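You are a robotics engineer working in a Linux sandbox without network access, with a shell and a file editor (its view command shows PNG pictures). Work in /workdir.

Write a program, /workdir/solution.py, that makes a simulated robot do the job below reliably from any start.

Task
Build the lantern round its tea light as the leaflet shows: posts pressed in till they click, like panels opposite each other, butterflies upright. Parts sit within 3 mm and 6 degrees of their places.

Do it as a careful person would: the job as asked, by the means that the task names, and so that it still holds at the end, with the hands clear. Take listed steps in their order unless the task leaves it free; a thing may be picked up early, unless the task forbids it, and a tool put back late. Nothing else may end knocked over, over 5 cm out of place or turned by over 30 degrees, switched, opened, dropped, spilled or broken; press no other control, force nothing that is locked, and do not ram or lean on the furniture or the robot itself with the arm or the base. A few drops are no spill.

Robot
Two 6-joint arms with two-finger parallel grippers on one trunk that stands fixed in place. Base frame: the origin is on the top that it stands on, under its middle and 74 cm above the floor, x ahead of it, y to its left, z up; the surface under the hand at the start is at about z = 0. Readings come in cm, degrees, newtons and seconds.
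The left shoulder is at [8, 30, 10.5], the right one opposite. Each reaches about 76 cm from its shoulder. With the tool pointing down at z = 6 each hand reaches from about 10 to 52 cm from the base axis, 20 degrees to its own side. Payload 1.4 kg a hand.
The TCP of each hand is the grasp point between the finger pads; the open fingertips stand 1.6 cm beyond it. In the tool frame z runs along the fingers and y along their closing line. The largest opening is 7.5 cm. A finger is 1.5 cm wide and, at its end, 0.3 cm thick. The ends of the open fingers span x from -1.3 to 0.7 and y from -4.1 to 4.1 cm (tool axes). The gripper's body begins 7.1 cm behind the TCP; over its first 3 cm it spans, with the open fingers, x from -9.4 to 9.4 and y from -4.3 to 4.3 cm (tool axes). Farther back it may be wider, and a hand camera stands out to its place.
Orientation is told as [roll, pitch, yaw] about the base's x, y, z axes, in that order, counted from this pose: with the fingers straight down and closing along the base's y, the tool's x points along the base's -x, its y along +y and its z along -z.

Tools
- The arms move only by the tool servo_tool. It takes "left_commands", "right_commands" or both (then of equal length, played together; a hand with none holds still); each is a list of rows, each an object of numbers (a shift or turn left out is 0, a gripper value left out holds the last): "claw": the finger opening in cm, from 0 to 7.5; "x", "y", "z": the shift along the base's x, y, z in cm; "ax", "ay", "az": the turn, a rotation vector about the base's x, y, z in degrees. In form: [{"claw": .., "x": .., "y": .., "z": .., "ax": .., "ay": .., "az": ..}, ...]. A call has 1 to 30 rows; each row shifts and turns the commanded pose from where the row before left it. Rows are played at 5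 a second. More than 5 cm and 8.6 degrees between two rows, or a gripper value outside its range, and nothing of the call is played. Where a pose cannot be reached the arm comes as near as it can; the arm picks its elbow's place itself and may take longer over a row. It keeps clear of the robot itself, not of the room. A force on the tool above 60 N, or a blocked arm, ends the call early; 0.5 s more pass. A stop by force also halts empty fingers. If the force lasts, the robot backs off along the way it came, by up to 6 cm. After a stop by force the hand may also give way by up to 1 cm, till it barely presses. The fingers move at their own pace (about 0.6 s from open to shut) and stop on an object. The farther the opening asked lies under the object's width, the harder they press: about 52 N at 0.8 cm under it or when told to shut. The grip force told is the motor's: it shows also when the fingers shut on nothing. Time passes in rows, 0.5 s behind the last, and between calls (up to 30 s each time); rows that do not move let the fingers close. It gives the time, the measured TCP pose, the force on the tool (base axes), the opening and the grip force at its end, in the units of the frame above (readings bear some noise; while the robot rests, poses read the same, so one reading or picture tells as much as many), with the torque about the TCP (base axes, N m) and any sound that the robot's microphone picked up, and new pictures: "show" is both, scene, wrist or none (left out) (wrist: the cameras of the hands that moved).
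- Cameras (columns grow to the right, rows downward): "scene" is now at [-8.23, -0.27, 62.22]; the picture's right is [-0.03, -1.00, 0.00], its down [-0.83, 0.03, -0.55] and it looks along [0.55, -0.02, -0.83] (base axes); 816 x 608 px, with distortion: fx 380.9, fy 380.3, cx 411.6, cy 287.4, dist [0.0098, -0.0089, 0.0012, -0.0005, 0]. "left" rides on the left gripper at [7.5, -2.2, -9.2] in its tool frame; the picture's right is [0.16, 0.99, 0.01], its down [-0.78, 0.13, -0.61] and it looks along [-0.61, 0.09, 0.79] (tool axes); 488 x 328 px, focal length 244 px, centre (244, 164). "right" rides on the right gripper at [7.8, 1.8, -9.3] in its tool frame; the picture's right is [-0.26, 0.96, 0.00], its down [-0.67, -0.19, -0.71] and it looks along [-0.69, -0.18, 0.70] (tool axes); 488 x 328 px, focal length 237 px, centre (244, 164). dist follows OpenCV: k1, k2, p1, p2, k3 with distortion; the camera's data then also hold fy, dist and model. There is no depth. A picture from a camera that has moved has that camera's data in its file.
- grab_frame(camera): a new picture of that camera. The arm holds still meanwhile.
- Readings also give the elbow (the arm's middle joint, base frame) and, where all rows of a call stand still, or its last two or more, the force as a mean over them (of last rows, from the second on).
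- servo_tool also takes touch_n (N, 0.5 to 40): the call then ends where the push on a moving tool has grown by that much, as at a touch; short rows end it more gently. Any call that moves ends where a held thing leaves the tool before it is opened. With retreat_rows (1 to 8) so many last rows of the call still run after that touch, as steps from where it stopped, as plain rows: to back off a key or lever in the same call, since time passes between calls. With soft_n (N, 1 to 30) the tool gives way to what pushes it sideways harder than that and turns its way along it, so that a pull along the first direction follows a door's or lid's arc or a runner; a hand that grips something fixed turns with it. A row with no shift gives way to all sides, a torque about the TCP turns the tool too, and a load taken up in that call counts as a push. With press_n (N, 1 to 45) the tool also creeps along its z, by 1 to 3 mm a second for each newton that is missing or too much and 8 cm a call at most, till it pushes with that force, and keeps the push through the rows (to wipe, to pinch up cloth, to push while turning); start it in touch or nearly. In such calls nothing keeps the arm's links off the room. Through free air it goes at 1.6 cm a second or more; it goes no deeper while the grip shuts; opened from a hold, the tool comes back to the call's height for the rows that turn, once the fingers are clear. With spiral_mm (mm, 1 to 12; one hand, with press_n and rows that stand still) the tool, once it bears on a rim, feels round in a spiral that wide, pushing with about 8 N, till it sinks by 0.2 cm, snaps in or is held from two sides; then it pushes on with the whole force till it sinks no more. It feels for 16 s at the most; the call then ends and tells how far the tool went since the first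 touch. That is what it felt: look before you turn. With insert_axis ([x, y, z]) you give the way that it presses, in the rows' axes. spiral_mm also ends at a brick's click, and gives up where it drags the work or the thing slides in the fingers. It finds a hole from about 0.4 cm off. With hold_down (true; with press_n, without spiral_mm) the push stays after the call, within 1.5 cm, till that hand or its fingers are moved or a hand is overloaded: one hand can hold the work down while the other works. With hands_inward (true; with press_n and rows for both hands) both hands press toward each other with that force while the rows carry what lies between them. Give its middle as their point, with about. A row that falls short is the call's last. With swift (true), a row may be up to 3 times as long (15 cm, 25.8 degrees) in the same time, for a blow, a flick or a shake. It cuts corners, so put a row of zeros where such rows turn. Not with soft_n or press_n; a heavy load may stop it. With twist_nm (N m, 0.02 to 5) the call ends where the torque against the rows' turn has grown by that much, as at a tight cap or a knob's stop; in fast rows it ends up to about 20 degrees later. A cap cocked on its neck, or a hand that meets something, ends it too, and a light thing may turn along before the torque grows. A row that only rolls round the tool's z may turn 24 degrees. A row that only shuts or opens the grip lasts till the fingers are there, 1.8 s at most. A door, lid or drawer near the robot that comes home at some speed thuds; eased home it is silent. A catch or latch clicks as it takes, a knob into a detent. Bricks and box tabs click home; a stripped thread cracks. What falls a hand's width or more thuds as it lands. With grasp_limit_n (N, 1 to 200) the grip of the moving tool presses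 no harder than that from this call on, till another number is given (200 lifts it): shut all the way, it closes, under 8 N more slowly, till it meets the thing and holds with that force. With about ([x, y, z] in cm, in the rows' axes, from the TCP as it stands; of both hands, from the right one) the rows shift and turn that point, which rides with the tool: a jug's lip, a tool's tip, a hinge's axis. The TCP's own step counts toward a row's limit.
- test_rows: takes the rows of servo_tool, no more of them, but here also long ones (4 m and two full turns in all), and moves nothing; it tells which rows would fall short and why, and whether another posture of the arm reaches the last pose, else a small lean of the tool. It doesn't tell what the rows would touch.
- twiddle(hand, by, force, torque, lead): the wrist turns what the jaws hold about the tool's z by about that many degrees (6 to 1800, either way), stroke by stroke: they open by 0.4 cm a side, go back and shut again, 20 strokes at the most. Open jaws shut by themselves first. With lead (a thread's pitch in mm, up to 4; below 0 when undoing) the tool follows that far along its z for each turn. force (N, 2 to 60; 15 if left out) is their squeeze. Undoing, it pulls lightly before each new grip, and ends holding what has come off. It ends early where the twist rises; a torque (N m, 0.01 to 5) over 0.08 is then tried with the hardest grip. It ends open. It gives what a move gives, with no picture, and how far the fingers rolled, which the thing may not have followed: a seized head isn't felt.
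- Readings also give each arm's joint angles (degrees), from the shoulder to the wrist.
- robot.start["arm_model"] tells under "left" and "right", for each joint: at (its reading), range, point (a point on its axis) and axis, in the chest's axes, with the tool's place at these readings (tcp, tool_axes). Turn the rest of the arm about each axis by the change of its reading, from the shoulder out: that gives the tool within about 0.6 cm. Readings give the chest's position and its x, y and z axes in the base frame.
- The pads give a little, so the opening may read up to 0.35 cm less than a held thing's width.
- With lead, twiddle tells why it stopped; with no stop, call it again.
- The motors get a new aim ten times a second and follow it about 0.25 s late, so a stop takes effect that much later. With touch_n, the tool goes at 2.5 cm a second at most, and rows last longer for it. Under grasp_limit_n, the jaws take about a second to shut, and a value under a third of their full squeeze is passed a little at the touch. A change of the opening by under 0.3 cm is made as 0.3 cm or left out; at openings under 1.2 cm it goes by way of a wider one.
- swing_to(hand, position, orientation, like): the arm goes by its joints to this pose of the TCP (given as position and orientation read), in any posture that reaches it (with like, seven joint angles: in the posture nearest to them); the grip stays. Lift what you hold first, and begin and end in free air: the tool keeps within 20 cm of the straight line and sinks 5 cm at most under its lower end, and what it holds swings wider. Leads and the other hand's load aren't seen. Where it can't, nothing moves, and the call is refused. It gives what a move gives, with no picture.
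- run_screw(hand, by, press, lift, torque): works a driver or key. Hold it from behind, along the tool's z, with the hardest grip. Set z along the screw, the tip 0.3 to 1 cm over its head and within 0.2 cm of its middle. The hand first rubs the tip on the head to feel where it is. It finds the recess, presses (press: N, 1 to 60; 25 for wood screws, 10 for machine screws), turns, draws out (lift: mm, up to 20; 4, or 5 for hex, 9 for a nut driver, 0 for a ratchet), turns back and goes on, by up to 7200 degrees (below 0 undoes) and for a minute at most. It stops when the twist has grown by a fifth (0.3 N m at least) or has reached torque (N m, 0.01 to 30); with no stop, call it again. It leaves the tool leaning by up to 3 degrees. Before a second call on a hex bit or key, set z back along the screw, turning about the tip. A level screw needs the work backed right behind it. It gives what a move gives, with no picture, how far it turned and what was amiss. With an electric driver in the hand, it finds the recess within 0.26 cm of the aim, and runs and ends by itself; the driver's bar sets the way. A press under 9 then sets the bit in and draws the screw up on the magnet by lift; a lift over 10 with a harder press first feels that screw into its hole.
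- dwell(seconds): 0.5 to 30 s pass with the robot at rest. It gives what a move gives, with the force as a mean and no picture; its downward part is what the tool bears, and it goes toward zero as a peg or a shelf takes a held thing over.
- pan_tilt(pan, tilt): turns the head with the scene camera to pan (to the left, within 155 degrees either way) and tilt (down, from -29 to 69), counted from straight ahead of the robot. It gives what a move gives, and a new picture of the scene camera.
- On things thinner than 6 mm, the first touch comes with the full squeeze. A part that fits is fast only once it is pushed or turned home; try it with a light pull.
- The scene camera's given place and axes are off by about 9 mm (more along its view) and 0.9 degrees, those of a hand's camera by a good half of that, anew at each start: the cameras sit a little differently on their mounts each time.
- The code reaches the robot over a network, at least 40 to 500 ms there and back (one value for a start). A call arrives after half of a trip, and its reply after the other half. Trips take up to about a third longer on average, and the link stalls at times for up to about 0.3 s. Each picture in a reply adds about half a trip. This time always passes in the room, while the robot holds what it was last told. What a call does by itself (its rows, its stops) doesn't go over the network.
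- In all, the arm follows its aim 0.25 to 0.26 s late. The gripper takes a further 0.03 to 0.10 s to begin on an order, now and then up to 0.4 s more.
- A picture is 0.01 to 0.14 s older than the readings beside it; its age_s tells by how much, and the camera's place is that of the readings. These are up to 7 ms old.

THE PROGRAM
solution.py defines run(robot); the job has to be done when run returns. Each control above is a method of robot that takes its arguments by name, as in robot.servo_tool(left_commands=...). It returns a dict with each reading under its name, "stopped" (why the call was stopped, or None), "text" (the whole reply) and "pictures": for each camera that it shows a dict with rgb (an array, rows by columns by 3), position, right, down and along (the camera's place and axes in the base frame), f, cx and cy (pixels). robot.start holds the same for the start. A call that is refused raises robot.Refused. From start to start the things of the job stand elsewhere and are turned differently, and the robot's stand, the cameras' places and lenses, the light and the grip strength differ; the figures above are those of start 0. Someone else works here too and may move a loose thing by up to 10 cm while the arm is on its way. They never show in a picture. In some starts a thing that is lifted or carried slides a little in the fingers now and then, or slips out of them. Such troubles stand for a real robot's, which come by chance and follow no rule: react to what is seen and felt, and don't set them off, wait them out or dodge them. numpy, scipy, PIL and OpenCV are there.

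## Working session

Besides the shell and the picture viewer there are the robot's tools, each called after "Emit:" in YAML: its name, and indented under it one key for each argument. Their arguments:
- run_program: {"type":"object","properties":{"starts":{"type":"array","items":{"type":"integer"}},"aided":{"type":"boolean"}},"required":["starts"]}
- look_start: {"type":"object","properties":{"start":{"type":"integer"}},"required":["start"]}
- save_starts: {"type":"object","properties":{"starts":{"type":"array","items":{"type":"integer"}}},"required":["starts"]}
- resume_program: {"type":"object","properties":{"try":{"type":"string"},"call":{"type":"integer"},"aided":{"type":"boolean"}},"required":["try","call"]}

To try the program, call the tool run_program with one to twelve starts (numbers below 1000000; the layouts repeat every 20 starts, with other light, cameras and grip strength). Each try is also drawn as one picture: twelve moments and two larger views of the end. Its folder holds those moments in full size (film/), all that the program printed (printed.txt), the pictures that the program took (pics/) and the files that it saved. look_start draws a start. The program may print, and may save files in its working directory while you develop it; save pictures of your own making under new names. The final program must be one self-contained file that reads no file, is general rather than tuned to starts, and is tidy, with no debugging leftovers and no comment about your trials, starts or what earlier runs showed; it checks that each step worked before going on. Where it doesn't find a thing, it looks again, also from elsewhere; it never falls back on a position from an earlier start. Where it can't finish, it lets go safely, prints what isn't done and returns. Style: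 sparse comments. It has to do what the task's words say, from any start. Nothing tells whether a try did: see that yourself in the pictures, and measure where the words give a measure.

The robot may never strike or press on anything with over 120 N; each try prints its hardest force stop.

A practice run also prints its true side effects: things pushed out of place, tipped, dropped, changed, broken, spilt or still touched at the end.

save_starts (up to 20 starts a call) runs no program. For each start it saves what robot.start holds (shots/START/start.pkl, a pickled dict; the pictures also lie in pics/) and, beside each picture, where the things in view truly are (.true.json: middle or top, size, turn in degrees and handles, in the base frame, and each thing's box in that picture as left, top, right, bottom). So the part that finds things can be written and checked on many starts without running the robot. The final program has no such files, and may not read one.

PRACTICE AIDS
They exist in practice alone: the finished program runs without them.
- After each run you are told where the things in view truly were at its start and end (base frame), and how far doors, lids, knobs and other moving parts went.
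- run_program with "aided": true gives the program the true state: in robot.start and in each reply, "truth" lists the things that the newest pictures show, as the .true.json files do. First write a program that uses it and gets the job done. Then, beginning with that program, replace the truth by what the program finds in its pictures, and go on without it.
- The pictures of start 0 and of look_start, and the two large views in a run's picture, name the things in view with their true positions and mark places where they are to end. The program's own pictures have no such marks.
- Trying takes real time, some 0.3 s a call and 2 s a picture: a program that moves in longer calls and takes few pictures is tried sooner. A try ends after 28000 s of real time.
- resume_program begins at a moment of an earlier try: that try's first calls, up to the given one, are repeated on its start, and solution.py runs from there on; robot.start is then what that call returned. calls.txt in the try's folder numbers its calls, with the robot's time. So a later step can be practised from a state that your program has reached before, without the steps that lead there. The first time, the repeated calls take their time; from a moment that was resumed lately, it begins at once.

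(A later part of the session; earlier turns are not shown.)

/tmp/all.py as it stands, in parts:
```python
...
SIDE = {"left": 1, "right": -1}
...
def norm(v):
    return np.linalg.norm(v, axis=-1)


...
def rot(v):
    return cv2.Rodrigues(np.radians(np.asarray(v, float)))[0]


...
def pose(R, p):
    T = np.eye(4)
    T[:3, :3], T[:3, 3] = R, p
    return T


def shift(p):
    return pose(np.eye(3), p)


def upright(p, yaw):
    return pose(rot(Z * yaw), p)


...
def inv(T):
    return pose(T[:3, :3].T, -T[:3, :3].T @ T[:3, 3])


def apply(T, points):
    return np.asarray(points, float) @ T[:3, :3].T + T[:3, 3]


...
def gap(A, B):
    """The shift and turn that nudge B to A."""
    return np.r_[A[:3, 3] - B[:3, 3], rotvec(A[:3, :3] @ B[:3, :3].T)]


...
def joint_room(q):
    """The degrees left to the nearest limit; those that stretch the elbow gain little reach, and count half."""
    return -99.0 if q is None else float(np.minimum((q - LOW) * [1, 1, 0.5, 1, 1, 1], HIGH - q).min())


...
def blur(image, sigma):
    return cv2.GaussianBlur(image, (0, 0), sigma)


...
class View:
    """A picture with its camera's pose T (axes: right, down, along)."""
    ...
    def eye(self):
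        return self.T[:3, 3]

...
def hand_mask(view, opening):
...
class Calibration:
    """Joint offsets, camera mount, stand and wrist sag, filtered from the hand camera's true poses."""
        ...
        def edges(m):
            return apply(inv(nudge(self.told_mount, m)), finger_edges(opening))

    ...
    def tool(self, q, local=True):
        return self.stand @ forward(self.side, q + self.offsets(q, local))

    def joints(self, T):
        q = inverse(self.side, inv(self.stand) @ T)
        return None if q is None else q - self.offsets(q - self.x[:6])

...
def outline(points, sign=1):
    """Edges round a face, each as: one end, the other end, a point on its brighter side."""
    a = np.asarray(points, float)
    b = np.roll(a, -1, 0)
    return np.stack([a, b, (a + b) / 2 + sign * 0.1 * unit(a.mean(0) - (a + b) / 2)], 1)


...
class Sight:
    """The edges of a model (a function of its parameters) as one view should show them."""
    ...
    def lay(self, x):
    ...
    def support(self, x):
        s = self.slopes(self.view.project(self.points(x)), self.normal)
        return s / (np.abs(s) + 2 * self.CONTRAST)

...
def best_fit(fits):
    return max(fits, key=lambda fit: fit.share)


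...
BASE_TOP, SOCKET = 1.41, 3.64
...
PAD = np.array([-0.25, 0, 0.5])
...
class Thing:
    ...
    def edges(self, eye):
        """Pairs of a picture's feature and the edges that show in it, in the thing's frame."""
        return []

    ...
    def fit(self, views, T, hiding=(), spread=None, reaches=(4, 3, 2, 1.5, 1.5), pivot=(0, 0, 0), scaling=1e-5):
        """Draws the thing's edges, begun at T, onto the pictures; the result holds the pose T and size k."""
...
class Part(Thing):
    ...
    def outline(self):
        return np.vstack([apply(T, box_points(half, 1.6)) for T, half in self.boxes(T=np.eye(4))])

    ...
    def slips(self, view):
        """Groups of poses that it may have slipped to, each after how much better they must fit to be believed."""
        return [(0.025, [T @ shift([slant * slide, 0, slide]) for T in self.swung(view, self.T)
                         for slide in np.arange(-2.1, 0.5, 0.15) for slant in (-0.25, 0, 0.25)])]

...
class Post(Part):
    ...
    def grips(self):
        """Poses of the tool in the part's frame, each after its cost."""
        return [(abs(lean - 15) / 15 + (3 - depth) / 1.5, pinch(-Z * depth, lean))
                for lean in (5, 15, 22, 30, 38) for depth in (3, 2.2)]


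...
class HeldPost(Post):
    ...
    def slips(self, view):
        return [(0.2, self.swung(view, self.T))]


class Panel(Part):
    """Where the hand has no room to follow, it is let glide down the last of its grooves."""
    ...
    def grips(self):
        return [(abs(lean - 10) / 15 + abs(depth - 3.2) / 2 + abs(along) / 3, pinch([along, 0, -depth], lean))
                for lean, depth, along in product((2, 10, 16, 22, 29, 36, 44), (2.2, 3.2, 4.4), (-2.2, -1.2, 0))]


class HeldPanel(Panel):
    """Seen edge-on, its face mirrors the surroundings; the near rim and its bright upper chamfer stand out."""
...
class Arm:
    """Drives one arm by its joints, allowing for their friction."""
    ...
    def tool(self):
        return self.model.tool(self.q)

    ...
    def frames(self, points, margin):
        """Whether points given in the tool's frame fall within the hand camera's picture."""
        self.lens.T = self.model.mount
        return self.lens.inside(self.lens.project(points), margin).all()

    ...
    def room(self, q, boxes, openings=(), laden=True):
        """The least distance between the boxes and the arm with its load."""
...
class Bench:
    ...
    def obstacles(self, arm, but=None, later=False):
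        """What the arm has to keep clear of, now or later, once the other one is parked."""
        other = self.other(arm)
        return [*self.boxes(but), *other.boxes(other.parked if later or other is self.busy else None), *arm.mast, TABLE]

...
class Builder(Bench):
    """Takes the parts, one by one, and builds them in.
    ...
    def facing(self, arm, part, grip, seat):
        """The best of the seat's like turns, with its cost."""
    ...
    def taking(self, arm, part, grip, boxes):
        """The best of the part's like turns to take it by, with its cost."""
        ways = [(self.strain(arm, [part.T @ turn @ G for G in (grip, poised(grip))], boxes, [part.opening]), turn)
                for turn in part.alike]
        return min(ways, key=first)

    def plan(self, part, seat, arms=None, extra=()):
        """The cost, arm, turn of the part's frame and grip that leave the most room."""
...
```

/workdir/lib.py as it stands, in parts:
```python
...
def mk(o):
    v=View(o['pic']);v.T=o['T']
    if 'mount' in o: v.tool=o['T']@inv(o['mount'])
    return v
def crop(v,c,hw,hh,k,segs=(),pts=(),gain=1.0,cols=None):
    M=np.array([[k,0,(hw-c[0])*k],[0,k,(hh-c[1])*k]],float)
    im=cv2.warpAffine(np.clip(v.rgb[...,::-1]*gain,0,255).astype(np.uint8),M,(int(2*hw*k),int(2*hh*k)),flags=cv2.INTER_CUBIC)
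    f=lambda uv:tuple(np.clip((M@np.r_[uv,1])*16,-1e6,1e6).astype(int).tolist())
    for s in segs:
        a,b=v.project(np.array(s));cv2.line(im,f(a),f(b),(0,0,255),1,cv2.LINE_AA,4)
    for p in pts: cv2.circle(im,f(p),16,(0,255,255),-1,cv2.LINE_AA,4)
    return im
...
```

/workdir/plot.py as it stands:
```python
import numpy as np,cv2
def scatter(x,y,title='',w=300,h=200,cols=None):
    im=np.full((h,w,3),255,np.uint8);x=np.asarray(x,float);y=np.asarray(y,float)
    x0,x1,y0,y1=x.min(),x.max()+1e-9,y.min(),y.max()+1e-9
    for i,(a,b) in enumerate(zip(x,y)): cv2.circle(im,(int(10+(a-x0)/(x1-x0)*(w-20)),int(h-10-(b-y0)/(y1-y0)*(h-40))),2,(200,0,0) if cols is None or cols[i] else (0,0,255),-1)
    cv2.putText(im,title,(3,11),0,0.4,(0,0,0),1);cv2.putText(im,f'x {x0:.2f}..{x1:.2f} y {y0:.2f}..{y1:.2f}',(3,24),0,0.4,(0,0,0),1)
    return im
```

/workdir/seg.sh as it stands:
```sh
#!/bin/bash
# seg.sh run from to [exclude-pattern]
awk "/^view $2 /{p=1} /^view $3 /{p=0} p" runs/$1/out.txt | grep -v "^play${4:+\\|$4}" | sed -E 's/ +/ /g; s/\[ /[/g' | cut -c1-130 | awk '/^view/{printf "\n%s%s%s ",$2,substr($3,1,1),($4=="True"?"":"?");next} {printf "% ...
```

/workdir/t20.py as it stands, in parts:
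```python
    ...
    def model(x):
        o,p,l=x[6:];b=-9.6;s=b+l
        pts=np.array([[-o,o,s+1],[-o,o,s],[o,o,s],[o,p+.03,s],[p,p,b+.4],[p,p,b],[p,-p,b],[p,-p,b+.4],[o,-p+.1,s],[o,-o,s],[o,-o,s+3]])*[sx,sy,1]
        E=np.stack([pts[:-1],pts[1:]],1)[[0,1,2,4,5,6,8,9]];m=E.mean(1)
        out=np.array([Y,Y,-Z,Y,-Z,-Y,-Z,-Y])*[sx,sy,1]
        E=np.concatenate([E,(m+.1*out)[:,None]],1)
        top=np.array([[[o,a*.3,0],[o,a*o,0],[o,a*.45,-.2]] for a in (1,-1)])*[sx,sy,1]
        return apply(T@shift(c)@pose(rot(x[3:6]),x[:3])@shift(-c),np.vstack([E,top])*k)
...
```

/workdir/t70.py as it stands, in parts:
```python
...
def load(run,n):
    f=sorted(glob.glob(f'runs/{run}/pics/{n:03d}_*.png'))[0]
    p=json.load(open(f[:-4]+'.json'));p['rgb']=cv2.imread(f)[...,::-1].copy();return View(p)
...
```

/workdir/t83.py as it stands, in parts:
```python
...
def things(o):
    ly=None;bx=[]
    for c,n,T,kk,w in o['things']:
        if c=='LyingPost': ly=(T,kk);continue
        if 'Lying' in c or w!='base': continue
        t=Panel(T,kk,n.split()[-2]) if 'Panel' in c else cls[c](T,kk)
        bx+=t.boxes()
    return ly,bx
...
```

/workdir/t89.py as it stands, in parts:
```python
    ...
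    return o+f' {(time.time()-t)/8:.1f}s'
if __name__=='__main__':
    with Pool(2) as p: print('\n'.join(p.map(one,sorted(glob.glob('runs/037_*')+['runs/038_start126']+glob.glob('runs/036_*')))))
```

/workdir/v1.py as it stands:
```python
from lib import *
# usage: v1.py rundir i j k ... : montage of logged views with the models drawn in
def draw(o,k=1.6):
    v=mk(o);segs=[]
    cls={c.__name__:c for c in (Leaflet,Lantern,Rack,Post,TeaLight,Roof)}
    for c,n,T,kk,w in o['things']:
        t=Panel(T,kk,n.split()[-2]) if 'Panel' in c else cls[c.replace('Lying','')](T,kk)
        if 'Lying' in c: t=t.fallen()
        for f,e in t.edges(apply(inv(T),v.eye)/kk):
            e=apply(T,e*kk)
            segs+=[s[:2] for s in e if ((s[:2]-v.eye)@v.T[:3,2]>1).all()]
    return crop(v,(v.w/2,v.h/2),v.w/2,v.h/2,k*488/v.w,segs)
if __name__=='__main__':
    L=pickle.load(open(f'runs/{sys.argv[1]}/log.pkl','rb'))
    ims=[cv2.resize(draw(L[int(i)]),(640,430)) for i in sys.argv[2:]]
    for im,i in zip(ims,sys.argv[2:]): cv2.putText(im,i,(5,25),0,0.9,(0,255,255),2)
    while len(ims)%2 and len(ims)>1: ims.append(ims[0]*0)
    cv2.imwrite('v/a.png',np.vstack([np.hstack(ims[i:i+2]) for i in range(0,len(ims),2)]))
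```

```bash
cd /workdir && cat > mock.py <<'E'
from lib import *
cls={c.__name__:c for c in (Leaflet,Lantern,Rack,Post,TeaLight,Roof)}
def builder(s):
    b=Builder.__new__(Builder);b.things=[];b.arms=[];b.held=None
    for c,n,T,kk,w in s['things']:
        if 'Lying' in c: continue
        t=Panel(T.copy(),kk,n.split()[-2]) if 'Panel' in c else cls[c](T.copy(),kk)
        if c=='Lantern': b.lantern=t
        if c=='Rack': b.rack=t
        if c=='Roof': b.roof=t
        (b.things if n==w else b.things[-1].parts).append(t)
    for r in s['arms']:
        a=Arm.__new__(Arm);a.hand=r['hand'];a.side=SIDE[a.hand];a.lens=View(r['pic'])
        a.model=Calibration(a.side,np.eye(4));vars(a.model).update(r['model'])
        a.refused,a.opening,a.claw,a.load,a.offers,a.q,a.lead=r['refused'],r['opening'],r['claw'],np.zeros((0,3)),None,r['q'],r['lead'];b.arms.append(a)
        if a.hand==s['busy']: b.busy=a
    return b
def sides(b): return [upright([0,0,0],yaw)@shift(np.array([0,SOCKET,BASE_TOP+Panel.height])*b.lantern.k) for yaw in (0,90,180,270)]
E
cat > t90.py <<'E'
from mock import *
S=pickle.load(open('runs/041_start159/snap.pkl','rb'));s=S[-1];b=builder(s)
part=[p for p in b.rack.parts if norm((p.T-s['T'][0])[:3,3])<0.1][0]
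print('seat',(b.lantern.T@s['seat'])[:3,3],[a.model.x[:6] for a in b.arms])
for p in b.rack.parts: print([round(b.plan(p,sd)[0],1) for sd in sides(b)],[(b.lantern.T@sd)[:2,3].round(1) for sd in sides(b)])
for arm in b.arms:
    boxes=b.obstacles(arm,part)
    for e,g in part.grips():
        lean=round(np.degrees(np.arcsin(g[0,2])));at=apply(g,PAD)
        if abs(at[2]+3.2)>0.1 or at[0]<-2 or at[0]>-1: continue
        ok=(apply(inv(g),part.outline())[:,2].min()>-6.2,arm.frames(apply(inv(g),part.cue),22))
        o=f'{arm.hand} lean {lean} {int(ok[0])}{int(ok[1])} take {b.taking(arm,part,g,boxes)[0]:.1f} face {b.facing(arm,part,g,s["seat"])[0]:.1f}'
        for turn in part.alike:
            for z in (0,10.2):
                q=arm.model.joints(shift(Z*z)@b.lantern.T@s['seat']@turn@g)
                o+=' | none' if q is None else f' | {q[3:].round().astype(int).tolist()} f{joint_room(q):.0f} r{arm.room(q,boxes,(0.2,2.3),False):.1f}'
        print(o)
E
python3 t90.py
```

```text
seat [28.68 -5.09  9.45] [array([-0.2 ,  0.52,  0.08,  0.9 , -1.05,  1.56]), array([-0.49,  0.25,  0.03, -0.52,  0.44,  2.15])]
[np.float64(4.6), inf, inf, inf] [array([24.1,  0.4]), array([23.7, -4.7]), array([28.7, -5.1]), array([29.1, -0.1])]
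[np.float64(4.3), inf, inf, inf] [array([24.1,  0.4]), array([23.7, -4.7]), array([28.7, -5.1]), array([29.1, -0.1])]
left lean 2 11 take 0.7 face inf | [70, 88, -79] f18 r0.1 | [96, 88, -80] f-8 r5.5 | [69, 92, 94] f19 r0.0 | [95, 92, 94] f-7 r5.5
left lean 10 11 take 0.7 face inf | [69, 80, -82] f19 r0.3 | [94, 80, -83] f-6 r5.4 | [72, 100, 98] f16 r0.4 | [99, 100, 97] f-11 r5.5
left lean 16 11 take 0.7 face inf | [68, 74, -85] f20 r-0.1 | [94, 74, -85] f-6 r5.4 | [75, 106, 101] f13 r0.1 | [102, 106, 100] f-14 r5.4
left lean 22 11 take 0.7 face inf | [68, 68, -87] f20 r-0.4 | [93, 68, -88] f-5 r5.4 | [78, 111, 104] f10 r-0.3 | [106, 111, 103] f-18 r5.4
left lean 29 11 take 0.7 face inf | [68, 61, -91] f20 r-0.5 | [93, 61, -91] f-5 r5.4 | [82, 118, 107] f6 r-0.5 | [112, 118, 107] f-24 r5.5
left lean 36 11 take 0.7 face inf | [69, 54, -94] f19 r-0.4 | [93, 54, -94] f-5 r5.5 | [87, 124, 112] f1 r-0.4 | none
left lean 44 11 take 0.7 face inf | [71, 46, -99] f17 r-0.5 | [95, 46, -99] f-7 r5.5 | [94, 130, 118] f-6 r-0.5 | none
right lean 2 11 take inf face inf | [65, 89, -174] f-56 r0.1 | [88, 89, -174] f-56 r5.5 | [63, 89, 5] f25 r0.1 | [87, 89, 5] f1 r5.5
right lean 10 10 take inf face 3.6 | [75, 88, -175] f-57 r0.3 | [99, 88, -175] f-57 r5.4 | [54, 90, 6] f34 r0.4 | [77, 90, 5] f11 r5.4
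right lean 16 10 take inf face 4.8 | [83, 87, -175] f-57 r0.0 | [107, 87, -176] f-58 r5.4 | [46, 91, 6] f42 r0.0 | [69, 91, 6] f19 r5.4
right lean 22 10 take inf face 5.2 | [91, 86, -176] f-58 r-0.3 | [116, 87, -176] f-58 r5.4 | [39, 92, 6] f47 r-0.3 | [62, 92, 6] f26 r5.4
right lean 29 10 take 4.5 face 5.4 | [100, 86, -177] f-59 r-0.6 | [127, 86, -177] f-59 r5.5 | [30, 94, 6] f50 r-0.6 | [54, 93, 6] f34 r5.5
right lean 36 10 take 7.2 face 5.4 | [110, 85, -178] f-60 r-0.4 | none | [21, 95, 6] f42 r-0.4 | [45, 95, 6] f43 r5.5
right lean 44 10 take inf face 6.6 | [122, 85, -178] f-60 r-0.5 | none | [10, 97, 6] f34 r-0.5 | [35, 97, 6] f49 r5.6
```

```bash
cd /workdir && ./seg.sh 041_start19 77 104 | cut -c1-330; grep -E "^DIP teal" runs/041_start19/out.txt | awk '{$1=$2=$3="";print}' | sed -E 's/ +/ /g' | cut -c1-60 | head -16; python3 v1.py 041_start19 79 82 86 92 && cp v/a.png v/b1.png
```

```text
77l track True 0.68 195 [-0.01 0.03 -0. 0.06]; SEATED teal panel None 0.92 36 [0. -0.07 0. -0. -0. 0.14]; DONE teal panel 531.0; 
78l spot teal panel 0.93 85 [0.59 -0.26 -0. 0.85 3.42 -0.26]; PLAN teal panel 4.28 left [-1.53 0. -1.75] 10.0; 
79l spot teal panel 0.93 101 [0. 0.01 -0. 0.03 0.04 0.4 ]; 
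80l at [0.01 -0. 0.08 -0.13 0.15 -0.07]; 
81l track True 0.94 131 [-0.02 -0.06 0. 0. ]; slips 0.03 0.73 0.73; slips 0.09 0.73 0.74; gauge 0.73 149 [-0.02 -0.04 -0.1 0.36 0.32 -0. ]; 
82l track True 0.92 175 [0.01 -0. -0. -0.07]; slips 0.03 0.77 0.77; slips 0.09 0.77 0.82; gauge 0.77 161 [0.01 -0.03 -0.01 0.02 0.01 -0.52]; 
83l track True 0.9 177 [-0. 0. -0. 0.03]; slips 0.03 0.81 0.81; slips 0.09 0.81 0.84; gauge 0.81 167 [-0.01 0.02 0.01 -0.05 -0.03 0.38]; HOVER True False [-0.12 0.04 3.32 0.3 2.01 2.67]; 
84l track True 0.84 169 [0. -0.01 0. 0.06]; slips 0.03 0.8 0.81; slips 0.09 0.8 0.82; gauge 0.8 166 [0.02 -0.01 -0.01 0.04 -0.04 -0.23]; DIP teal panel 0 [0.07 0.01 0.43 2.24 7.13 -0.23] [-1.6 1.9 0.1]; 
85l track True 0.83 165 [0.01 0.02 0. -0.1 ]; slips 0.03 0.77 0.77; slips 0.09 0.77 0.83; gauge 0.77 161 [-0. -0.01 0. -0.01 0.02 -0.18]; 
86l track True 0.86 172 [-0.01 0.01 -0. 0.05]; slips 0.03 0.79 0.8; slips 0.09 0.79 0.82; gauge 0.79 163 [-0.01 0.01 0.01 0.01 0.05 0.27]; 
87l track True 0.86 173 [0.01 -0.01 -0. -0.02]; slips 0.03 0.78 0.78; slips 0.09 0.78 0.82; gauge 0.78 160 [0. -0. -0. 0.01 -0.02 -0.05]; 
88l track True 0.84 168 [-0.01 0. 0. -0.02]; slips 0.03 0.76 0.76; slips 0.09 0.76 0.82; gauge 0.76 159 [0.01 -0.01 -0. -0.02 -0.03 -0.16]; 
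89l track True 0.84 168 [0. 0. -0. 0.]; slips 0.03 0.79 0.79; slips 0.09 0.79 0.83; gauge 0.79 164 [-0. 0.01 0. 0.01 -0. 0.14]; HOVER True False [0.16 -0.08 3.56 2.23 8.68 2.47]; 
90l track True 0.87 174 [-0. -0. -0. 0.01]; slips 0.03 0.81 0.79; slips 0.09 0.81 0.87; gauge 0.81 167 [0.01 -0.01 -0. 0.06 0.01 -0.06]; DIP teal panel 1 [0.07 -0.05 0.05 4.37 13.75 1.65] [0.5 2.7 -0.2]; 
91l track True 0.88 175 [0. -0.01 0. -0.02]; slips 0.03 0.86 0.86; slips 0.09 0.86 0.88; gauge 0.86 178 [-0. 0.01 0. -0.02 -0.01 0.09]; 
92l track True 0.87 169 [-0. 0. 0. 0.02]; slips 0.03 0.79 0.8; slips 0.09 0.79 0.83; gauge 0.79 165 [-0. -0. 0. -0.03 -0.01 -0.1 ]; 
93l track True 0.88 172 [0. 0.01 0. -0.01]; slips 0.03 0.81 0.81; slips 0.09 0.81 0.84; gauge 0.81 166 [-0. 0.01 0. -0.01 0.03 0.13]; 
94l track True 0.88 176 [-0.01 -0.01 0. 0.02]; slips 0.03 0.79 0.79; slips 0.09 0.79 0.85; gauge 0.79 165 [0. -0. -0. 0.01 -0.01 -0.08]; HOVER True False [0.19 0.01 3.55 1.85 6.08 -2.01]; 
95l track True 0.85 172 [0. -0.01 -0. -0.07]; slips 0.03 0.76 0.77; slips 0.09 0.76 0.82; gauge 0.76 159 [0.01 -0.01 -0.01 0.03 -0.01 -0.18]; DIP teal panel 2 [0.28 0.01 0.15 3.56 11.12 -3.24] [0.6 -0.4 1.7]; 
96l track True 0.93 131 [0. 0.04 0. 0.04]; slips 0.03 0.71 0.71; slips 0.09 0.71 0.74; gauge 0.71 146 [-0.01 0.02 0.01 -0.04 -0.02 0.46]; 
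97l track True 0.87 170 [-0. -0.04 -0. -0.02]; slips 0.03 0.79 0.8; slips 0.09 0.79 0.84; gauge 0.79 164 [-0. -0.02 -0. 0.02 0.07 -0.41]; 
98l track True 0.87 177 [-0. 0.01 -0. 0.02]; slips 0.03 0.8 0.8; slips 0.09 0.8 0.82; gauge 0.8 164 [-0.01 0.01 0.01 -0. 0.02 0.29]; HOVER True False [0.83 -0.05 3.09 0.84 -1.01 3.18]; 
99l track True 0.88 190 [-0. -0. -0. -0.05]; slips 0.03 0.85 0.86; slips 0.09 0.85 0.86; gauge 0.85 154 [0.03 -0.02 -0.02 0.05 -0.07 -0.42]; DIP teal panel 3 [2.1 -0.04 -8.51 6.1 13.48 -0.35] [-0.1 1.8 -1. ]; lower 6.07 6.12 [1. -3.6 2.1]; lower 4.46 4.98 [0.3 -3.8 4. ]; lower 2.86 3.61 [0. 0.7 5.5]; 
100l track True 0.89 172 [-0.02 -0.04 0. 0.46]; slips 0.03 0.78 0.79; slips 0.09 0.78 0.82; gauge 0.78 161 [-0.01 0.02 0.01 -0.05 -0. 0.28]; 
101l track True 0.86 165 [0.02 0. 0. -0.04]; slips 0.03 0.77 0.77; slips 0.09 0.77 0.82; gauge 0.77 160 [0.01 -0.01 -0.01 -0.01 -0. -0.27]; HOVER True False [-0.82 -0.62 2.79 -0.67 2.04 -2.01]; 
102l track True 0.88 171 [0. -0. 0. -0.06]; slips 0.03 0.78 0.79; slips 0.09 0.78 0.86; gauge 0.78 163 [-0. 0. 0. -0. -0.01 0.05]; DIP teal panel 4 [-0.76 -0.61 0.59 0.15 5.53 -0.97] [0.1 0.9 2.3]; 
103l track True 0.9 182 [-0. 0. -0. 0.08]; slips 0.03 0.84 0.84; slips 0.09 0.84 0.88; gauge 0.84 174 [-0.02 0.01 0.01 0. 0.08 0.35]; HOVER True False [0.1 1.3 2.41 3.36 0.49 2.51]; 
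 0 [-0.07 -0.22 -9.31 2.5 23.53 0.93] [-1.4 0.3 -0.8]
 0 [ 0.07 0.01 0.43 2.24 7.13 -0.23] [-1.6 1.9 0.1]
 1 [ 0.07 -0.05 0.05 4.37 13.75 1.65] [ 0.5 2.7 -0.2]
 2 [ 0.28 0.01 0.15 3.56 11.12 -3.24] [ 0.6 -0.4 1.7]
 3 [ 2.1 -0.04 -8.51 6.1 13.48 -0.35] [-0.1 1.8 -1. ]
 4 [-0.76 -0.61 0.59 0.15 5.53 -0.97] [0.1 0.9 2.3]
 5 [-0.06 0.62 0.73 2.43 3.92 2.07] [0.2 0. 2.3]
 6 [-0.27 -0.77 0.33 3.87 7.72 -0.79] [-0.4 1.5 1.5]
 7 [-0.96 0.1 -0.32 6.14 22.35 0.16] [-1. 3.1 -0.6]
 8 [ 2.08 0.41 -7.49 8.24 18.53 -3.18] [ 0.1 0.5 -2.2]
 9 [-0.17 -1.11 0.53 1.32 4.67 -2.68] [-0.7 -0.7 4.6]
 10 [-0.44 1.7 0.55 2.54 6.73 -0.99] [-0.4 1.8 2.3]
 11 [ 2.42 0.02 -5.98 3.44 9.08 -1.08] [-0.1 0.9 -0.6]
 12 [-2.42 -1.09 0.99 0.56 7.82 -0.51] [0.1 1.6 0.7]
 13 [ 2.36 0.28 -7.77 5.86 15.4 -4.62] [-0.3 0.5 -1.5]
 0 [-0.3 0.71 0.7 3. 5.85 4.81] [0.3 1.6 2.3]
```

View /workdir/v/b1.png

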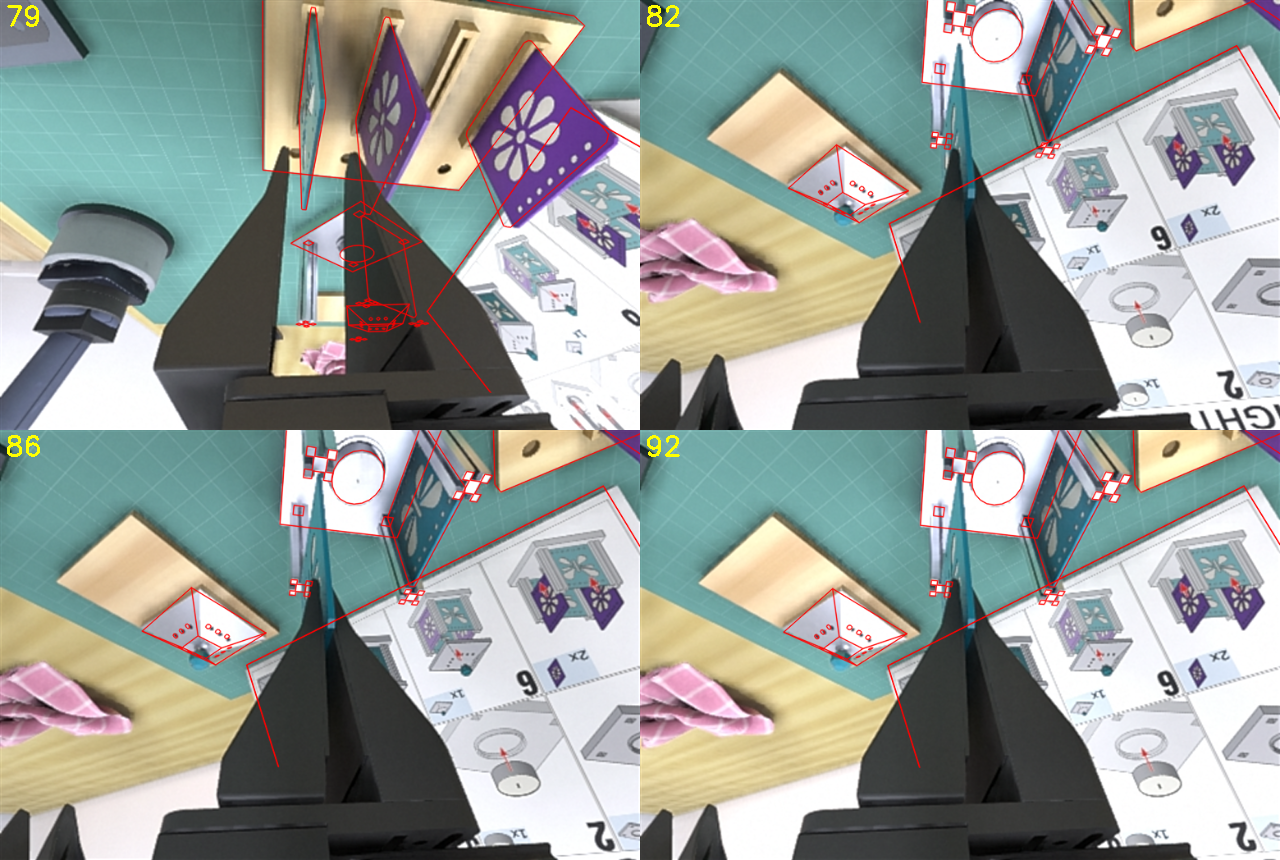

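```bash
cd /workdir && cat > t91.py <<'E'
from lib import *
L=pickle.load(open('runs/041_start19/log.pkl','rb'));k=[t[3] for t in L[90]['things'] if t[0]=='Lantern'][0];print('k',k)
ims=[]
for i in (73,74,75,81,82,86,92,96,99,130,200,270):
    o=L[i];v=mk(o);v.hidden=hand_mask(v,o['open']);p=HeldPanel(v.tool@o['hold'],k,'teal');row=''
    pad=p.pad(v,p.T)
    for a in (-6,-4,-3,-2,-1,0,1,2,3,4,6):
        fs=[p.fit([v],p.T@shift(Z*z)@shift(pad)@pose(rot(Y*a),0)@shift(-pad),[],p.slides,pivot=pad) for z in np.arange(-0.9,0.6,0.15)]
        f=best_fit(fs);g=gap(inv(p.T@p.foot)@f.T@p.foot,np.eye(4));row+=f' {f.share:.2f}({g[0]:.1f},{g[2]:.1f})'
    print(i,row)
    if i in (75,86,99):
        segs=[s[:2] for f,e in p.edges(apply(inv(p.T),v.eye)/k) for s in apply(p.T,e*k)]
        ims+=[crop(v,(240,110),26,110,4),crop(v,(240,110),26,110,4,segs)]
cv2.imwrite('v/a.png',np.hstack(ims))
E
python3 t91.py; ./seg.sh 041_start19 70 78 | cut -c1-300
```

```text
k 0.9786280115881584
73  0.68(0.6,0.5) 0.65(0.4,0.3) 0.71(0.2,0.2) 0.74(-0.0,0.2) 0.75(0.0,0.0) 0.74(0.0,-0.1) 0.74(0.1,-0.2) 0.73(0.1,-0.3) 0.67(-0.1,-0.4) 0.65(-0.0,-0.2) 0.57(-0.2,-0.3)
74  0.71(0.5,-0.8) 0.70(0.4,-0.7) 0.69(0.3,-0.4) 0.72(0.2,0.1) 0.75(-0.0,0.1) 0.76(-0.0,0.0) 0.75(0.0,-0.2) 0.74(0.0,-0.2) 0.69(-0.1,0.1) 0.65(-0.4,0.4) 0.59(-0.5,-0.1)
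75  0.69(0.6,-0.8) 0.68(0.4,-0.6) 0.69(0.3,0.2) 0.71(0.0,0.2) 0.75(-0.0,0.1) 0.74(0.0,-0.1) 0.74(0.1,-0.2) 0.74(0.1,-0.3) 0.71(0.1,-0.3) 0.69(-0.1,-0.1) 0.61(-0.5,0.7)
81  0.72(0.6,0.4) 0.66(0.4,0.2) 0.69(0.2,0.1) 0.66(0.2,-1.0) 0.68(0.0,-0.0) 0.73(-0.0,-0.1) 0.75(-0.3,-0.1) 0.75(-0.3,-0.3) 0.75(-0.3,-0.4) 0.75(-0.3,-0.5) 0.73(-0.2,-0.7)
82  0.65(0.6,-1.0) 0.70(0.3,-1.1) 0.77(0.2,0.3) 0.78(0.1,0.2) 0.78(0.0,0.1) 0.78(-0.0,-0.0) 0.83(-0.3,-0.0) 0.84(-0.3,-0.2) 0.84(-0.2,-0.3) 0.84(-0.2,-0.4) 0.74(-0.5,-0.5)
86  0.67(0.6,0.5) 0.72(0.3,0.3) 0.77(0.2,0.3) 0.79(0.1,0.2) 0.82(-0.1,0.1) 0.79(-0.1,0.0) 0.81(-0.2,-0.1) 0.84(-0.3,-0.1) 0.85(-0.2,-0.3) 0.85(-0.2,-0.3) 0.78(-0.3,-0.6)
92  0.68(0.6,-0.9) 0.76(0.3,0.3) 0.78(0.2,0.3) 0.79(0.1,0.2) 0.78(0.1,0.1) 0.79(-0.0,0.0) 0.81(-0.1,-0.1) 0.84(-0.3,-0.1) 0.85(-0.3,-0.3) 0.85(-0.3,-0.3) 0.82(-0.2,-0.6)
96  0.63(0.6,0.5) 0.64(0.3,-1.1) 0.64(0.2,-1.0) 0.64(0.2,-0.9) 0.67(0.0,0.1) 0.69(-0.0,0.0) 0.74(-0.3,-0.0) 0.74(-0.3,-0.2) 0.75(-0.3,-0.3) 0.74(-0.3,-0.4) 0.64(-0.5,-0.5)
99  0.72(0.5,-0.7) 0.80(0.3,0.3) 0.82(-0.0,0.3) 0.85(-0.0,0.2) 0.85(-0.0,0.1) 0.85(0.0,0.0) 0.85(0.1,-0.2) 0.82(-0.1,-0.3) 0.81(-0.2,-0.3) 0.78(-0.3,-0.4) 0.71(-0.5,-0.5)
130  0.67(0.5,0.5) 0.75(0.3,0.3) 0.78(0.2,0.2) 0.78(0.1,0.2) 0.78(0.0,0.1) 0.78(-0.0,-0.0) 0.83(-0.3,-0.0) 0.82(-0.3,-0.1) 0.83(-0.3,-0.2) 0.83(-0.2,-0.4) 0.84(-0.2,-0.6)
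200  0.75(0.5,0.5) 0.80(0.3,0.3) 0.80(0.2,0.2) 0.82(0.2,0.1) 0.86(-0.0,0.1) 0.86(-0.0,0.0) 0.86(0.0,-0.1) 0.86(0.0,-0.2) 0.87(0.1,-0.4) 0.77(-0.1,-0.2) 0.73(-0.4,0.3)
270  0.71(0.7,0.5) 0.75(0.3,0.3) 0.74(0.3,0.2) 0.76(0.2,0.2) 0.79(-0.1,0.1) 0.79(-0.0,0.0) 0.78(0.0,-0.1) 0.79(0.0,-0.2) 0.78(0.1,-0.3) 0.65(-0.3,-0.4) 0.63(-0.5,0.4)

70l spot teal panel 0.92 73 [0.52 -0.23 -0. 0.61 2.43 -0.39]; PLAN teal panel 3.79 left [-1.53 0. -1.75] 10.0; 
71l spot teal panel 0.85 93 [0.04 0.02 -0. 0.25 0.82 0.84]; 
72l at [0.02 0.03 -0.02 -0.03 0.14 0.05]; 
73l track True 0.98 157 [0.02 -0.02 0. -0.05]; slips 0.03 0.74 0.74; slips 0.09 0.74 0.74; gauge 0.74 152 [0. 0.01 -0.04 -0.21 -0.12 -0.2 ]; 
74l track True 0.9 166 [0.02 0.01 -0. 0.06]; slips 0.03 0.75 0.75; slips 0.09 0.75 0.75; gauge 0.75 154 [-0. -0.01 0. 0.16 0.02 0.11]; 
75l track True 0.82 160 [0. 0.01 0. -0.06]; slips 0.03 0.74 0.74; slips 0.09 0.74 0.74; gauge 0.74 151 [0. 0. -0. -0.02 -0.02 0.02]; HOVER True False [-0.33 -0.2 2.71 1.1 5.35 0.71]; 
76l track True 0.78 179 [0. -0. 0. 0.06]; slips 0.03 0.7 0.7; slips 0.09 0.7 0.72; gauge 0.7 126 [0.01 0.01 -0.01 -0.01 -0.01 0.07]; DIP teal panel 0 [-0.07 -0.22 -9.31 2.5 23.53 0.93] [-1.4 0.3 -0.8]; lower 6.0 5.72 [2.7 -3.1 1.3]; lower 4.41 4.2 [3.1 -3.7 1.8]; lower 2.82 2.86 [2.2 -2.7 1.8]; lowe
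77l track True 0.68 195 [-0.01 0.03 -0. 0.06]; SEATED teal panel None 0.92 36 [0. -0.07 0. -0. -0. 0.14]; DONE teal panel 531.0; 
```

View /workdir/v/a.png

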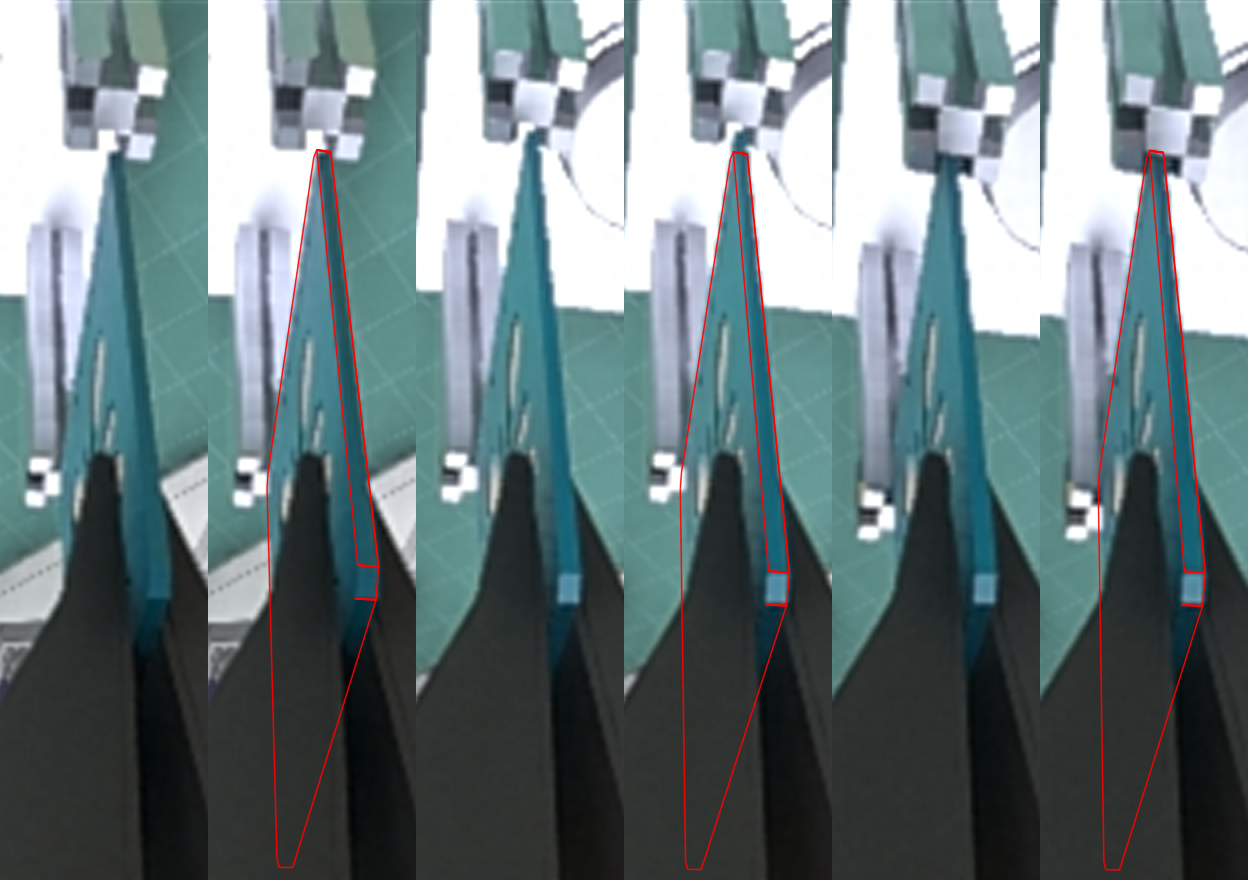

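```bash
cd /workdir && cat > t92.py <<'E'
import glob,os,re,numpy as np
clean=[];n=0
for d in sorted(glob.glob('runs/0*')):
    if not os.path.exists(d+'/out.txt'): continue
    cur=None
    for l in open(d+'/out.txt'):
        if l.startswith('PLAN') and 'panel' in l: cur=dict(g=[],dips=0,low=[],plan=l.split('[')[1][:6])
        if cur is None: continue
        if l.startswith('slips 0.09'): a=l.split();cur['g'].append(round(float(a[3])-float(a[2]),2))
        if l.startswith('DIP'): cur['dips']+=1
        if l.startswith('lower'):
            a=l.split()
            if float(a[2])>max(float(a[1]),-0.2)+0.6: cur['low'].append(float(a[2]))
        if l.startswith(('DONE','TROUBLE')):
            if cur['g']:
                n+=1
                if cur['dips']==1 and not cur['low'] and max(cur['g'])<=0.09: clean+=cur['g']
                else: print(d[5:],cur['plan'],cur['dips'],cur['low'],cur['g'][:12],l[:14].strip())
            cur=None
c=np.array(clean);print(n,len(c),[(t,round((c>t).mean(),3)) for t in (0.015,0.025,0.035,0.045,0.055)])
E
python3 t92.py | cut -c1-190
```

```text
041_start19 -1.53  14 [3.61, 5.12, 3.77, 5.3, 5.12] [0.01, 0.05, 0.03, 0.02, 0.06, 0.03, 0.04, 0.06, 0.04, 0.06, 0.02, 0.04] TROUBLE the te
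041_start19 -1.53  0 [] [0.04, 0.02, 0.12] TROUBLE a pose
5 13 [(0.015, np.float64(0.154)), (0.025, np.float64(0.077)), (0.035, np.float64(0.0)), (0.045, np.float64(0.0)), (0.055, np.float64(0.0))]
```

```bash
cd /workdir && cat > t93.py <<'E'
from lib import *
from multiprocessing import Pool
def edges(self, eye):
    foot, knee, top = self.RIM[[7, 0, 1]] * [np.sign(eye[0]), 1, 1]
    sides = [[foot + Y * y, knee + Y * y, foot] for y in (0.1, -0.1)]
    tip, *chamfer = [[a + Y * 0.1, a - Y * 0.1, b] for a, b in ((foot, knee), (knee, top), (top, knee))]
    return Panel.edges(self,eye) + [(self.colour, np.array(sides + [tip] * self.W)), ("blue", np.array(chamfer * 5))]
HeldPanel.edges=edges
def gains(v,p):
    fitted=lambda T:p.fit([v],T,[],p.slides,pivot=p.pad(v,T))
    sights=[Sight(v,lambda T,e=e:apply(T,e*p.k),blur(getattr(v,f),1.2)) for f,e in p.edges(apply(inv(p.T),v.eye)/p.k)]
    for s in sights: s.lay(p.T)
    best=fitted(p.T);out=[]
    for doubt,poses in p.slips(v):
        poses=[T for T in poses if norm((T-p.T)[:3,3])<1.3 and norm(gap(T,p.T)[3:])<8.5]
        poses.sort(key=lambda T:-sum(s.support(T).sum() for s in sights));m=best_fit(map(fitted,poses[:3]))
        g=gap(inv(best.T@p.foot)@m.T@p.foot,np.eye(4));out=[m.share-best.share,g[0],g[2],g[4]]
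        if doubt<0.05 and m.share>best.share+doubt: best=m
    return out
def one(d):
    cur=None;cases=[];v=0
    for l in open(d+'/out.txt'):
        if l.startswith('view'): v=int(l.split()[1])
        if l.startswith('PLAN') and 'panel' in l: cur=dict(d=d,v=[],dips=0,col=l.split()[1])
        if cur is None: continue
        if l.startswith('gauge') and (cur['dips']==0 or d.endswith('t19') and v<99): cur['v'].append(v)
        if l.startswith('DIP'): cur['dips']+=1
        if l.startswith(('DONE','TROUBLE')):
            if cur['v'] and cur['dips']: cases.append(cur)
            cur=None
    if not cases: return []
    L=pickle.load(open(d+'/log.pkl','rb'))
    for c in cases:
        grasp=L[c['v'][0]]['hold'];c['r']=[]
        for i in (c['v'] if d.endswith('t19') else c['v'][-1:]):
            o=L[i];v=mk(o);v.hidden=hand_mask(v,o['open']);k=[t[3] for t in o['things'] if t[0]=='Lantern'][0];r=[]
            for W in (6,16):
                p=HeldPanel(v.tool@grasp,k,c['col']);p.W=W;r+=gains(v,p)
            c['r'].append(r)
    return cases
if __name__=='__main__':
    D=[d for d in sorted(glob.glob('runs/0*')) if os.path.exists(d+'/log.pkl') and 'DIP teal' in open(d+'/out.txt').read() and 'DROPPED' not in open(d+'/out.txt').read()][-45:]
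    with Pool(2) as p: C=sum(p.map(one,D,1),[])
    pickle.dump(C,open('t93.pkl','wb'))
    R=np.array([c['r'][-1] for c in C if c['dips']==1]);print(len(R),D[0])
    for j in (0,4): print([(t,int(((R[:,j]>t)&(np.abs(R[:,j+1])>0.15)).sum())) for t in (0.015,0.025,0.035,0.05,0.07,0.09)])
    for c in C:
        if c['dips']>1 or max(c['r'][-1][0],c['r'][-1][4])>0.035:
            print(c['d'][5:],c['col'],c['v'][-1],'dips',c['dips']);print(np.array(c['r']))
E
OMP_NUM_THREADS=1 OPENBLAS_NUM_THREADS=1 timeout 570 python3 t93.py
```

```text
Traceback (most recent call last):
  File "/workdir/t93.py", line 42, in <module>
    D=[d for d in sorted(glob.glob('runs/0*')) if os.path.exists(d+'/log.pkl') and 'DIP teal' in open(d+'/out.txt').read() and 'DROPPED' not in open(d+'/out.txt').read()][-45:]
                                                                                                 ~~~~^^^^^^^^^^^^^^
FileNotFoundError: [Errno 2] No such file or directory: 'runs/003_start0/out.txt'
```

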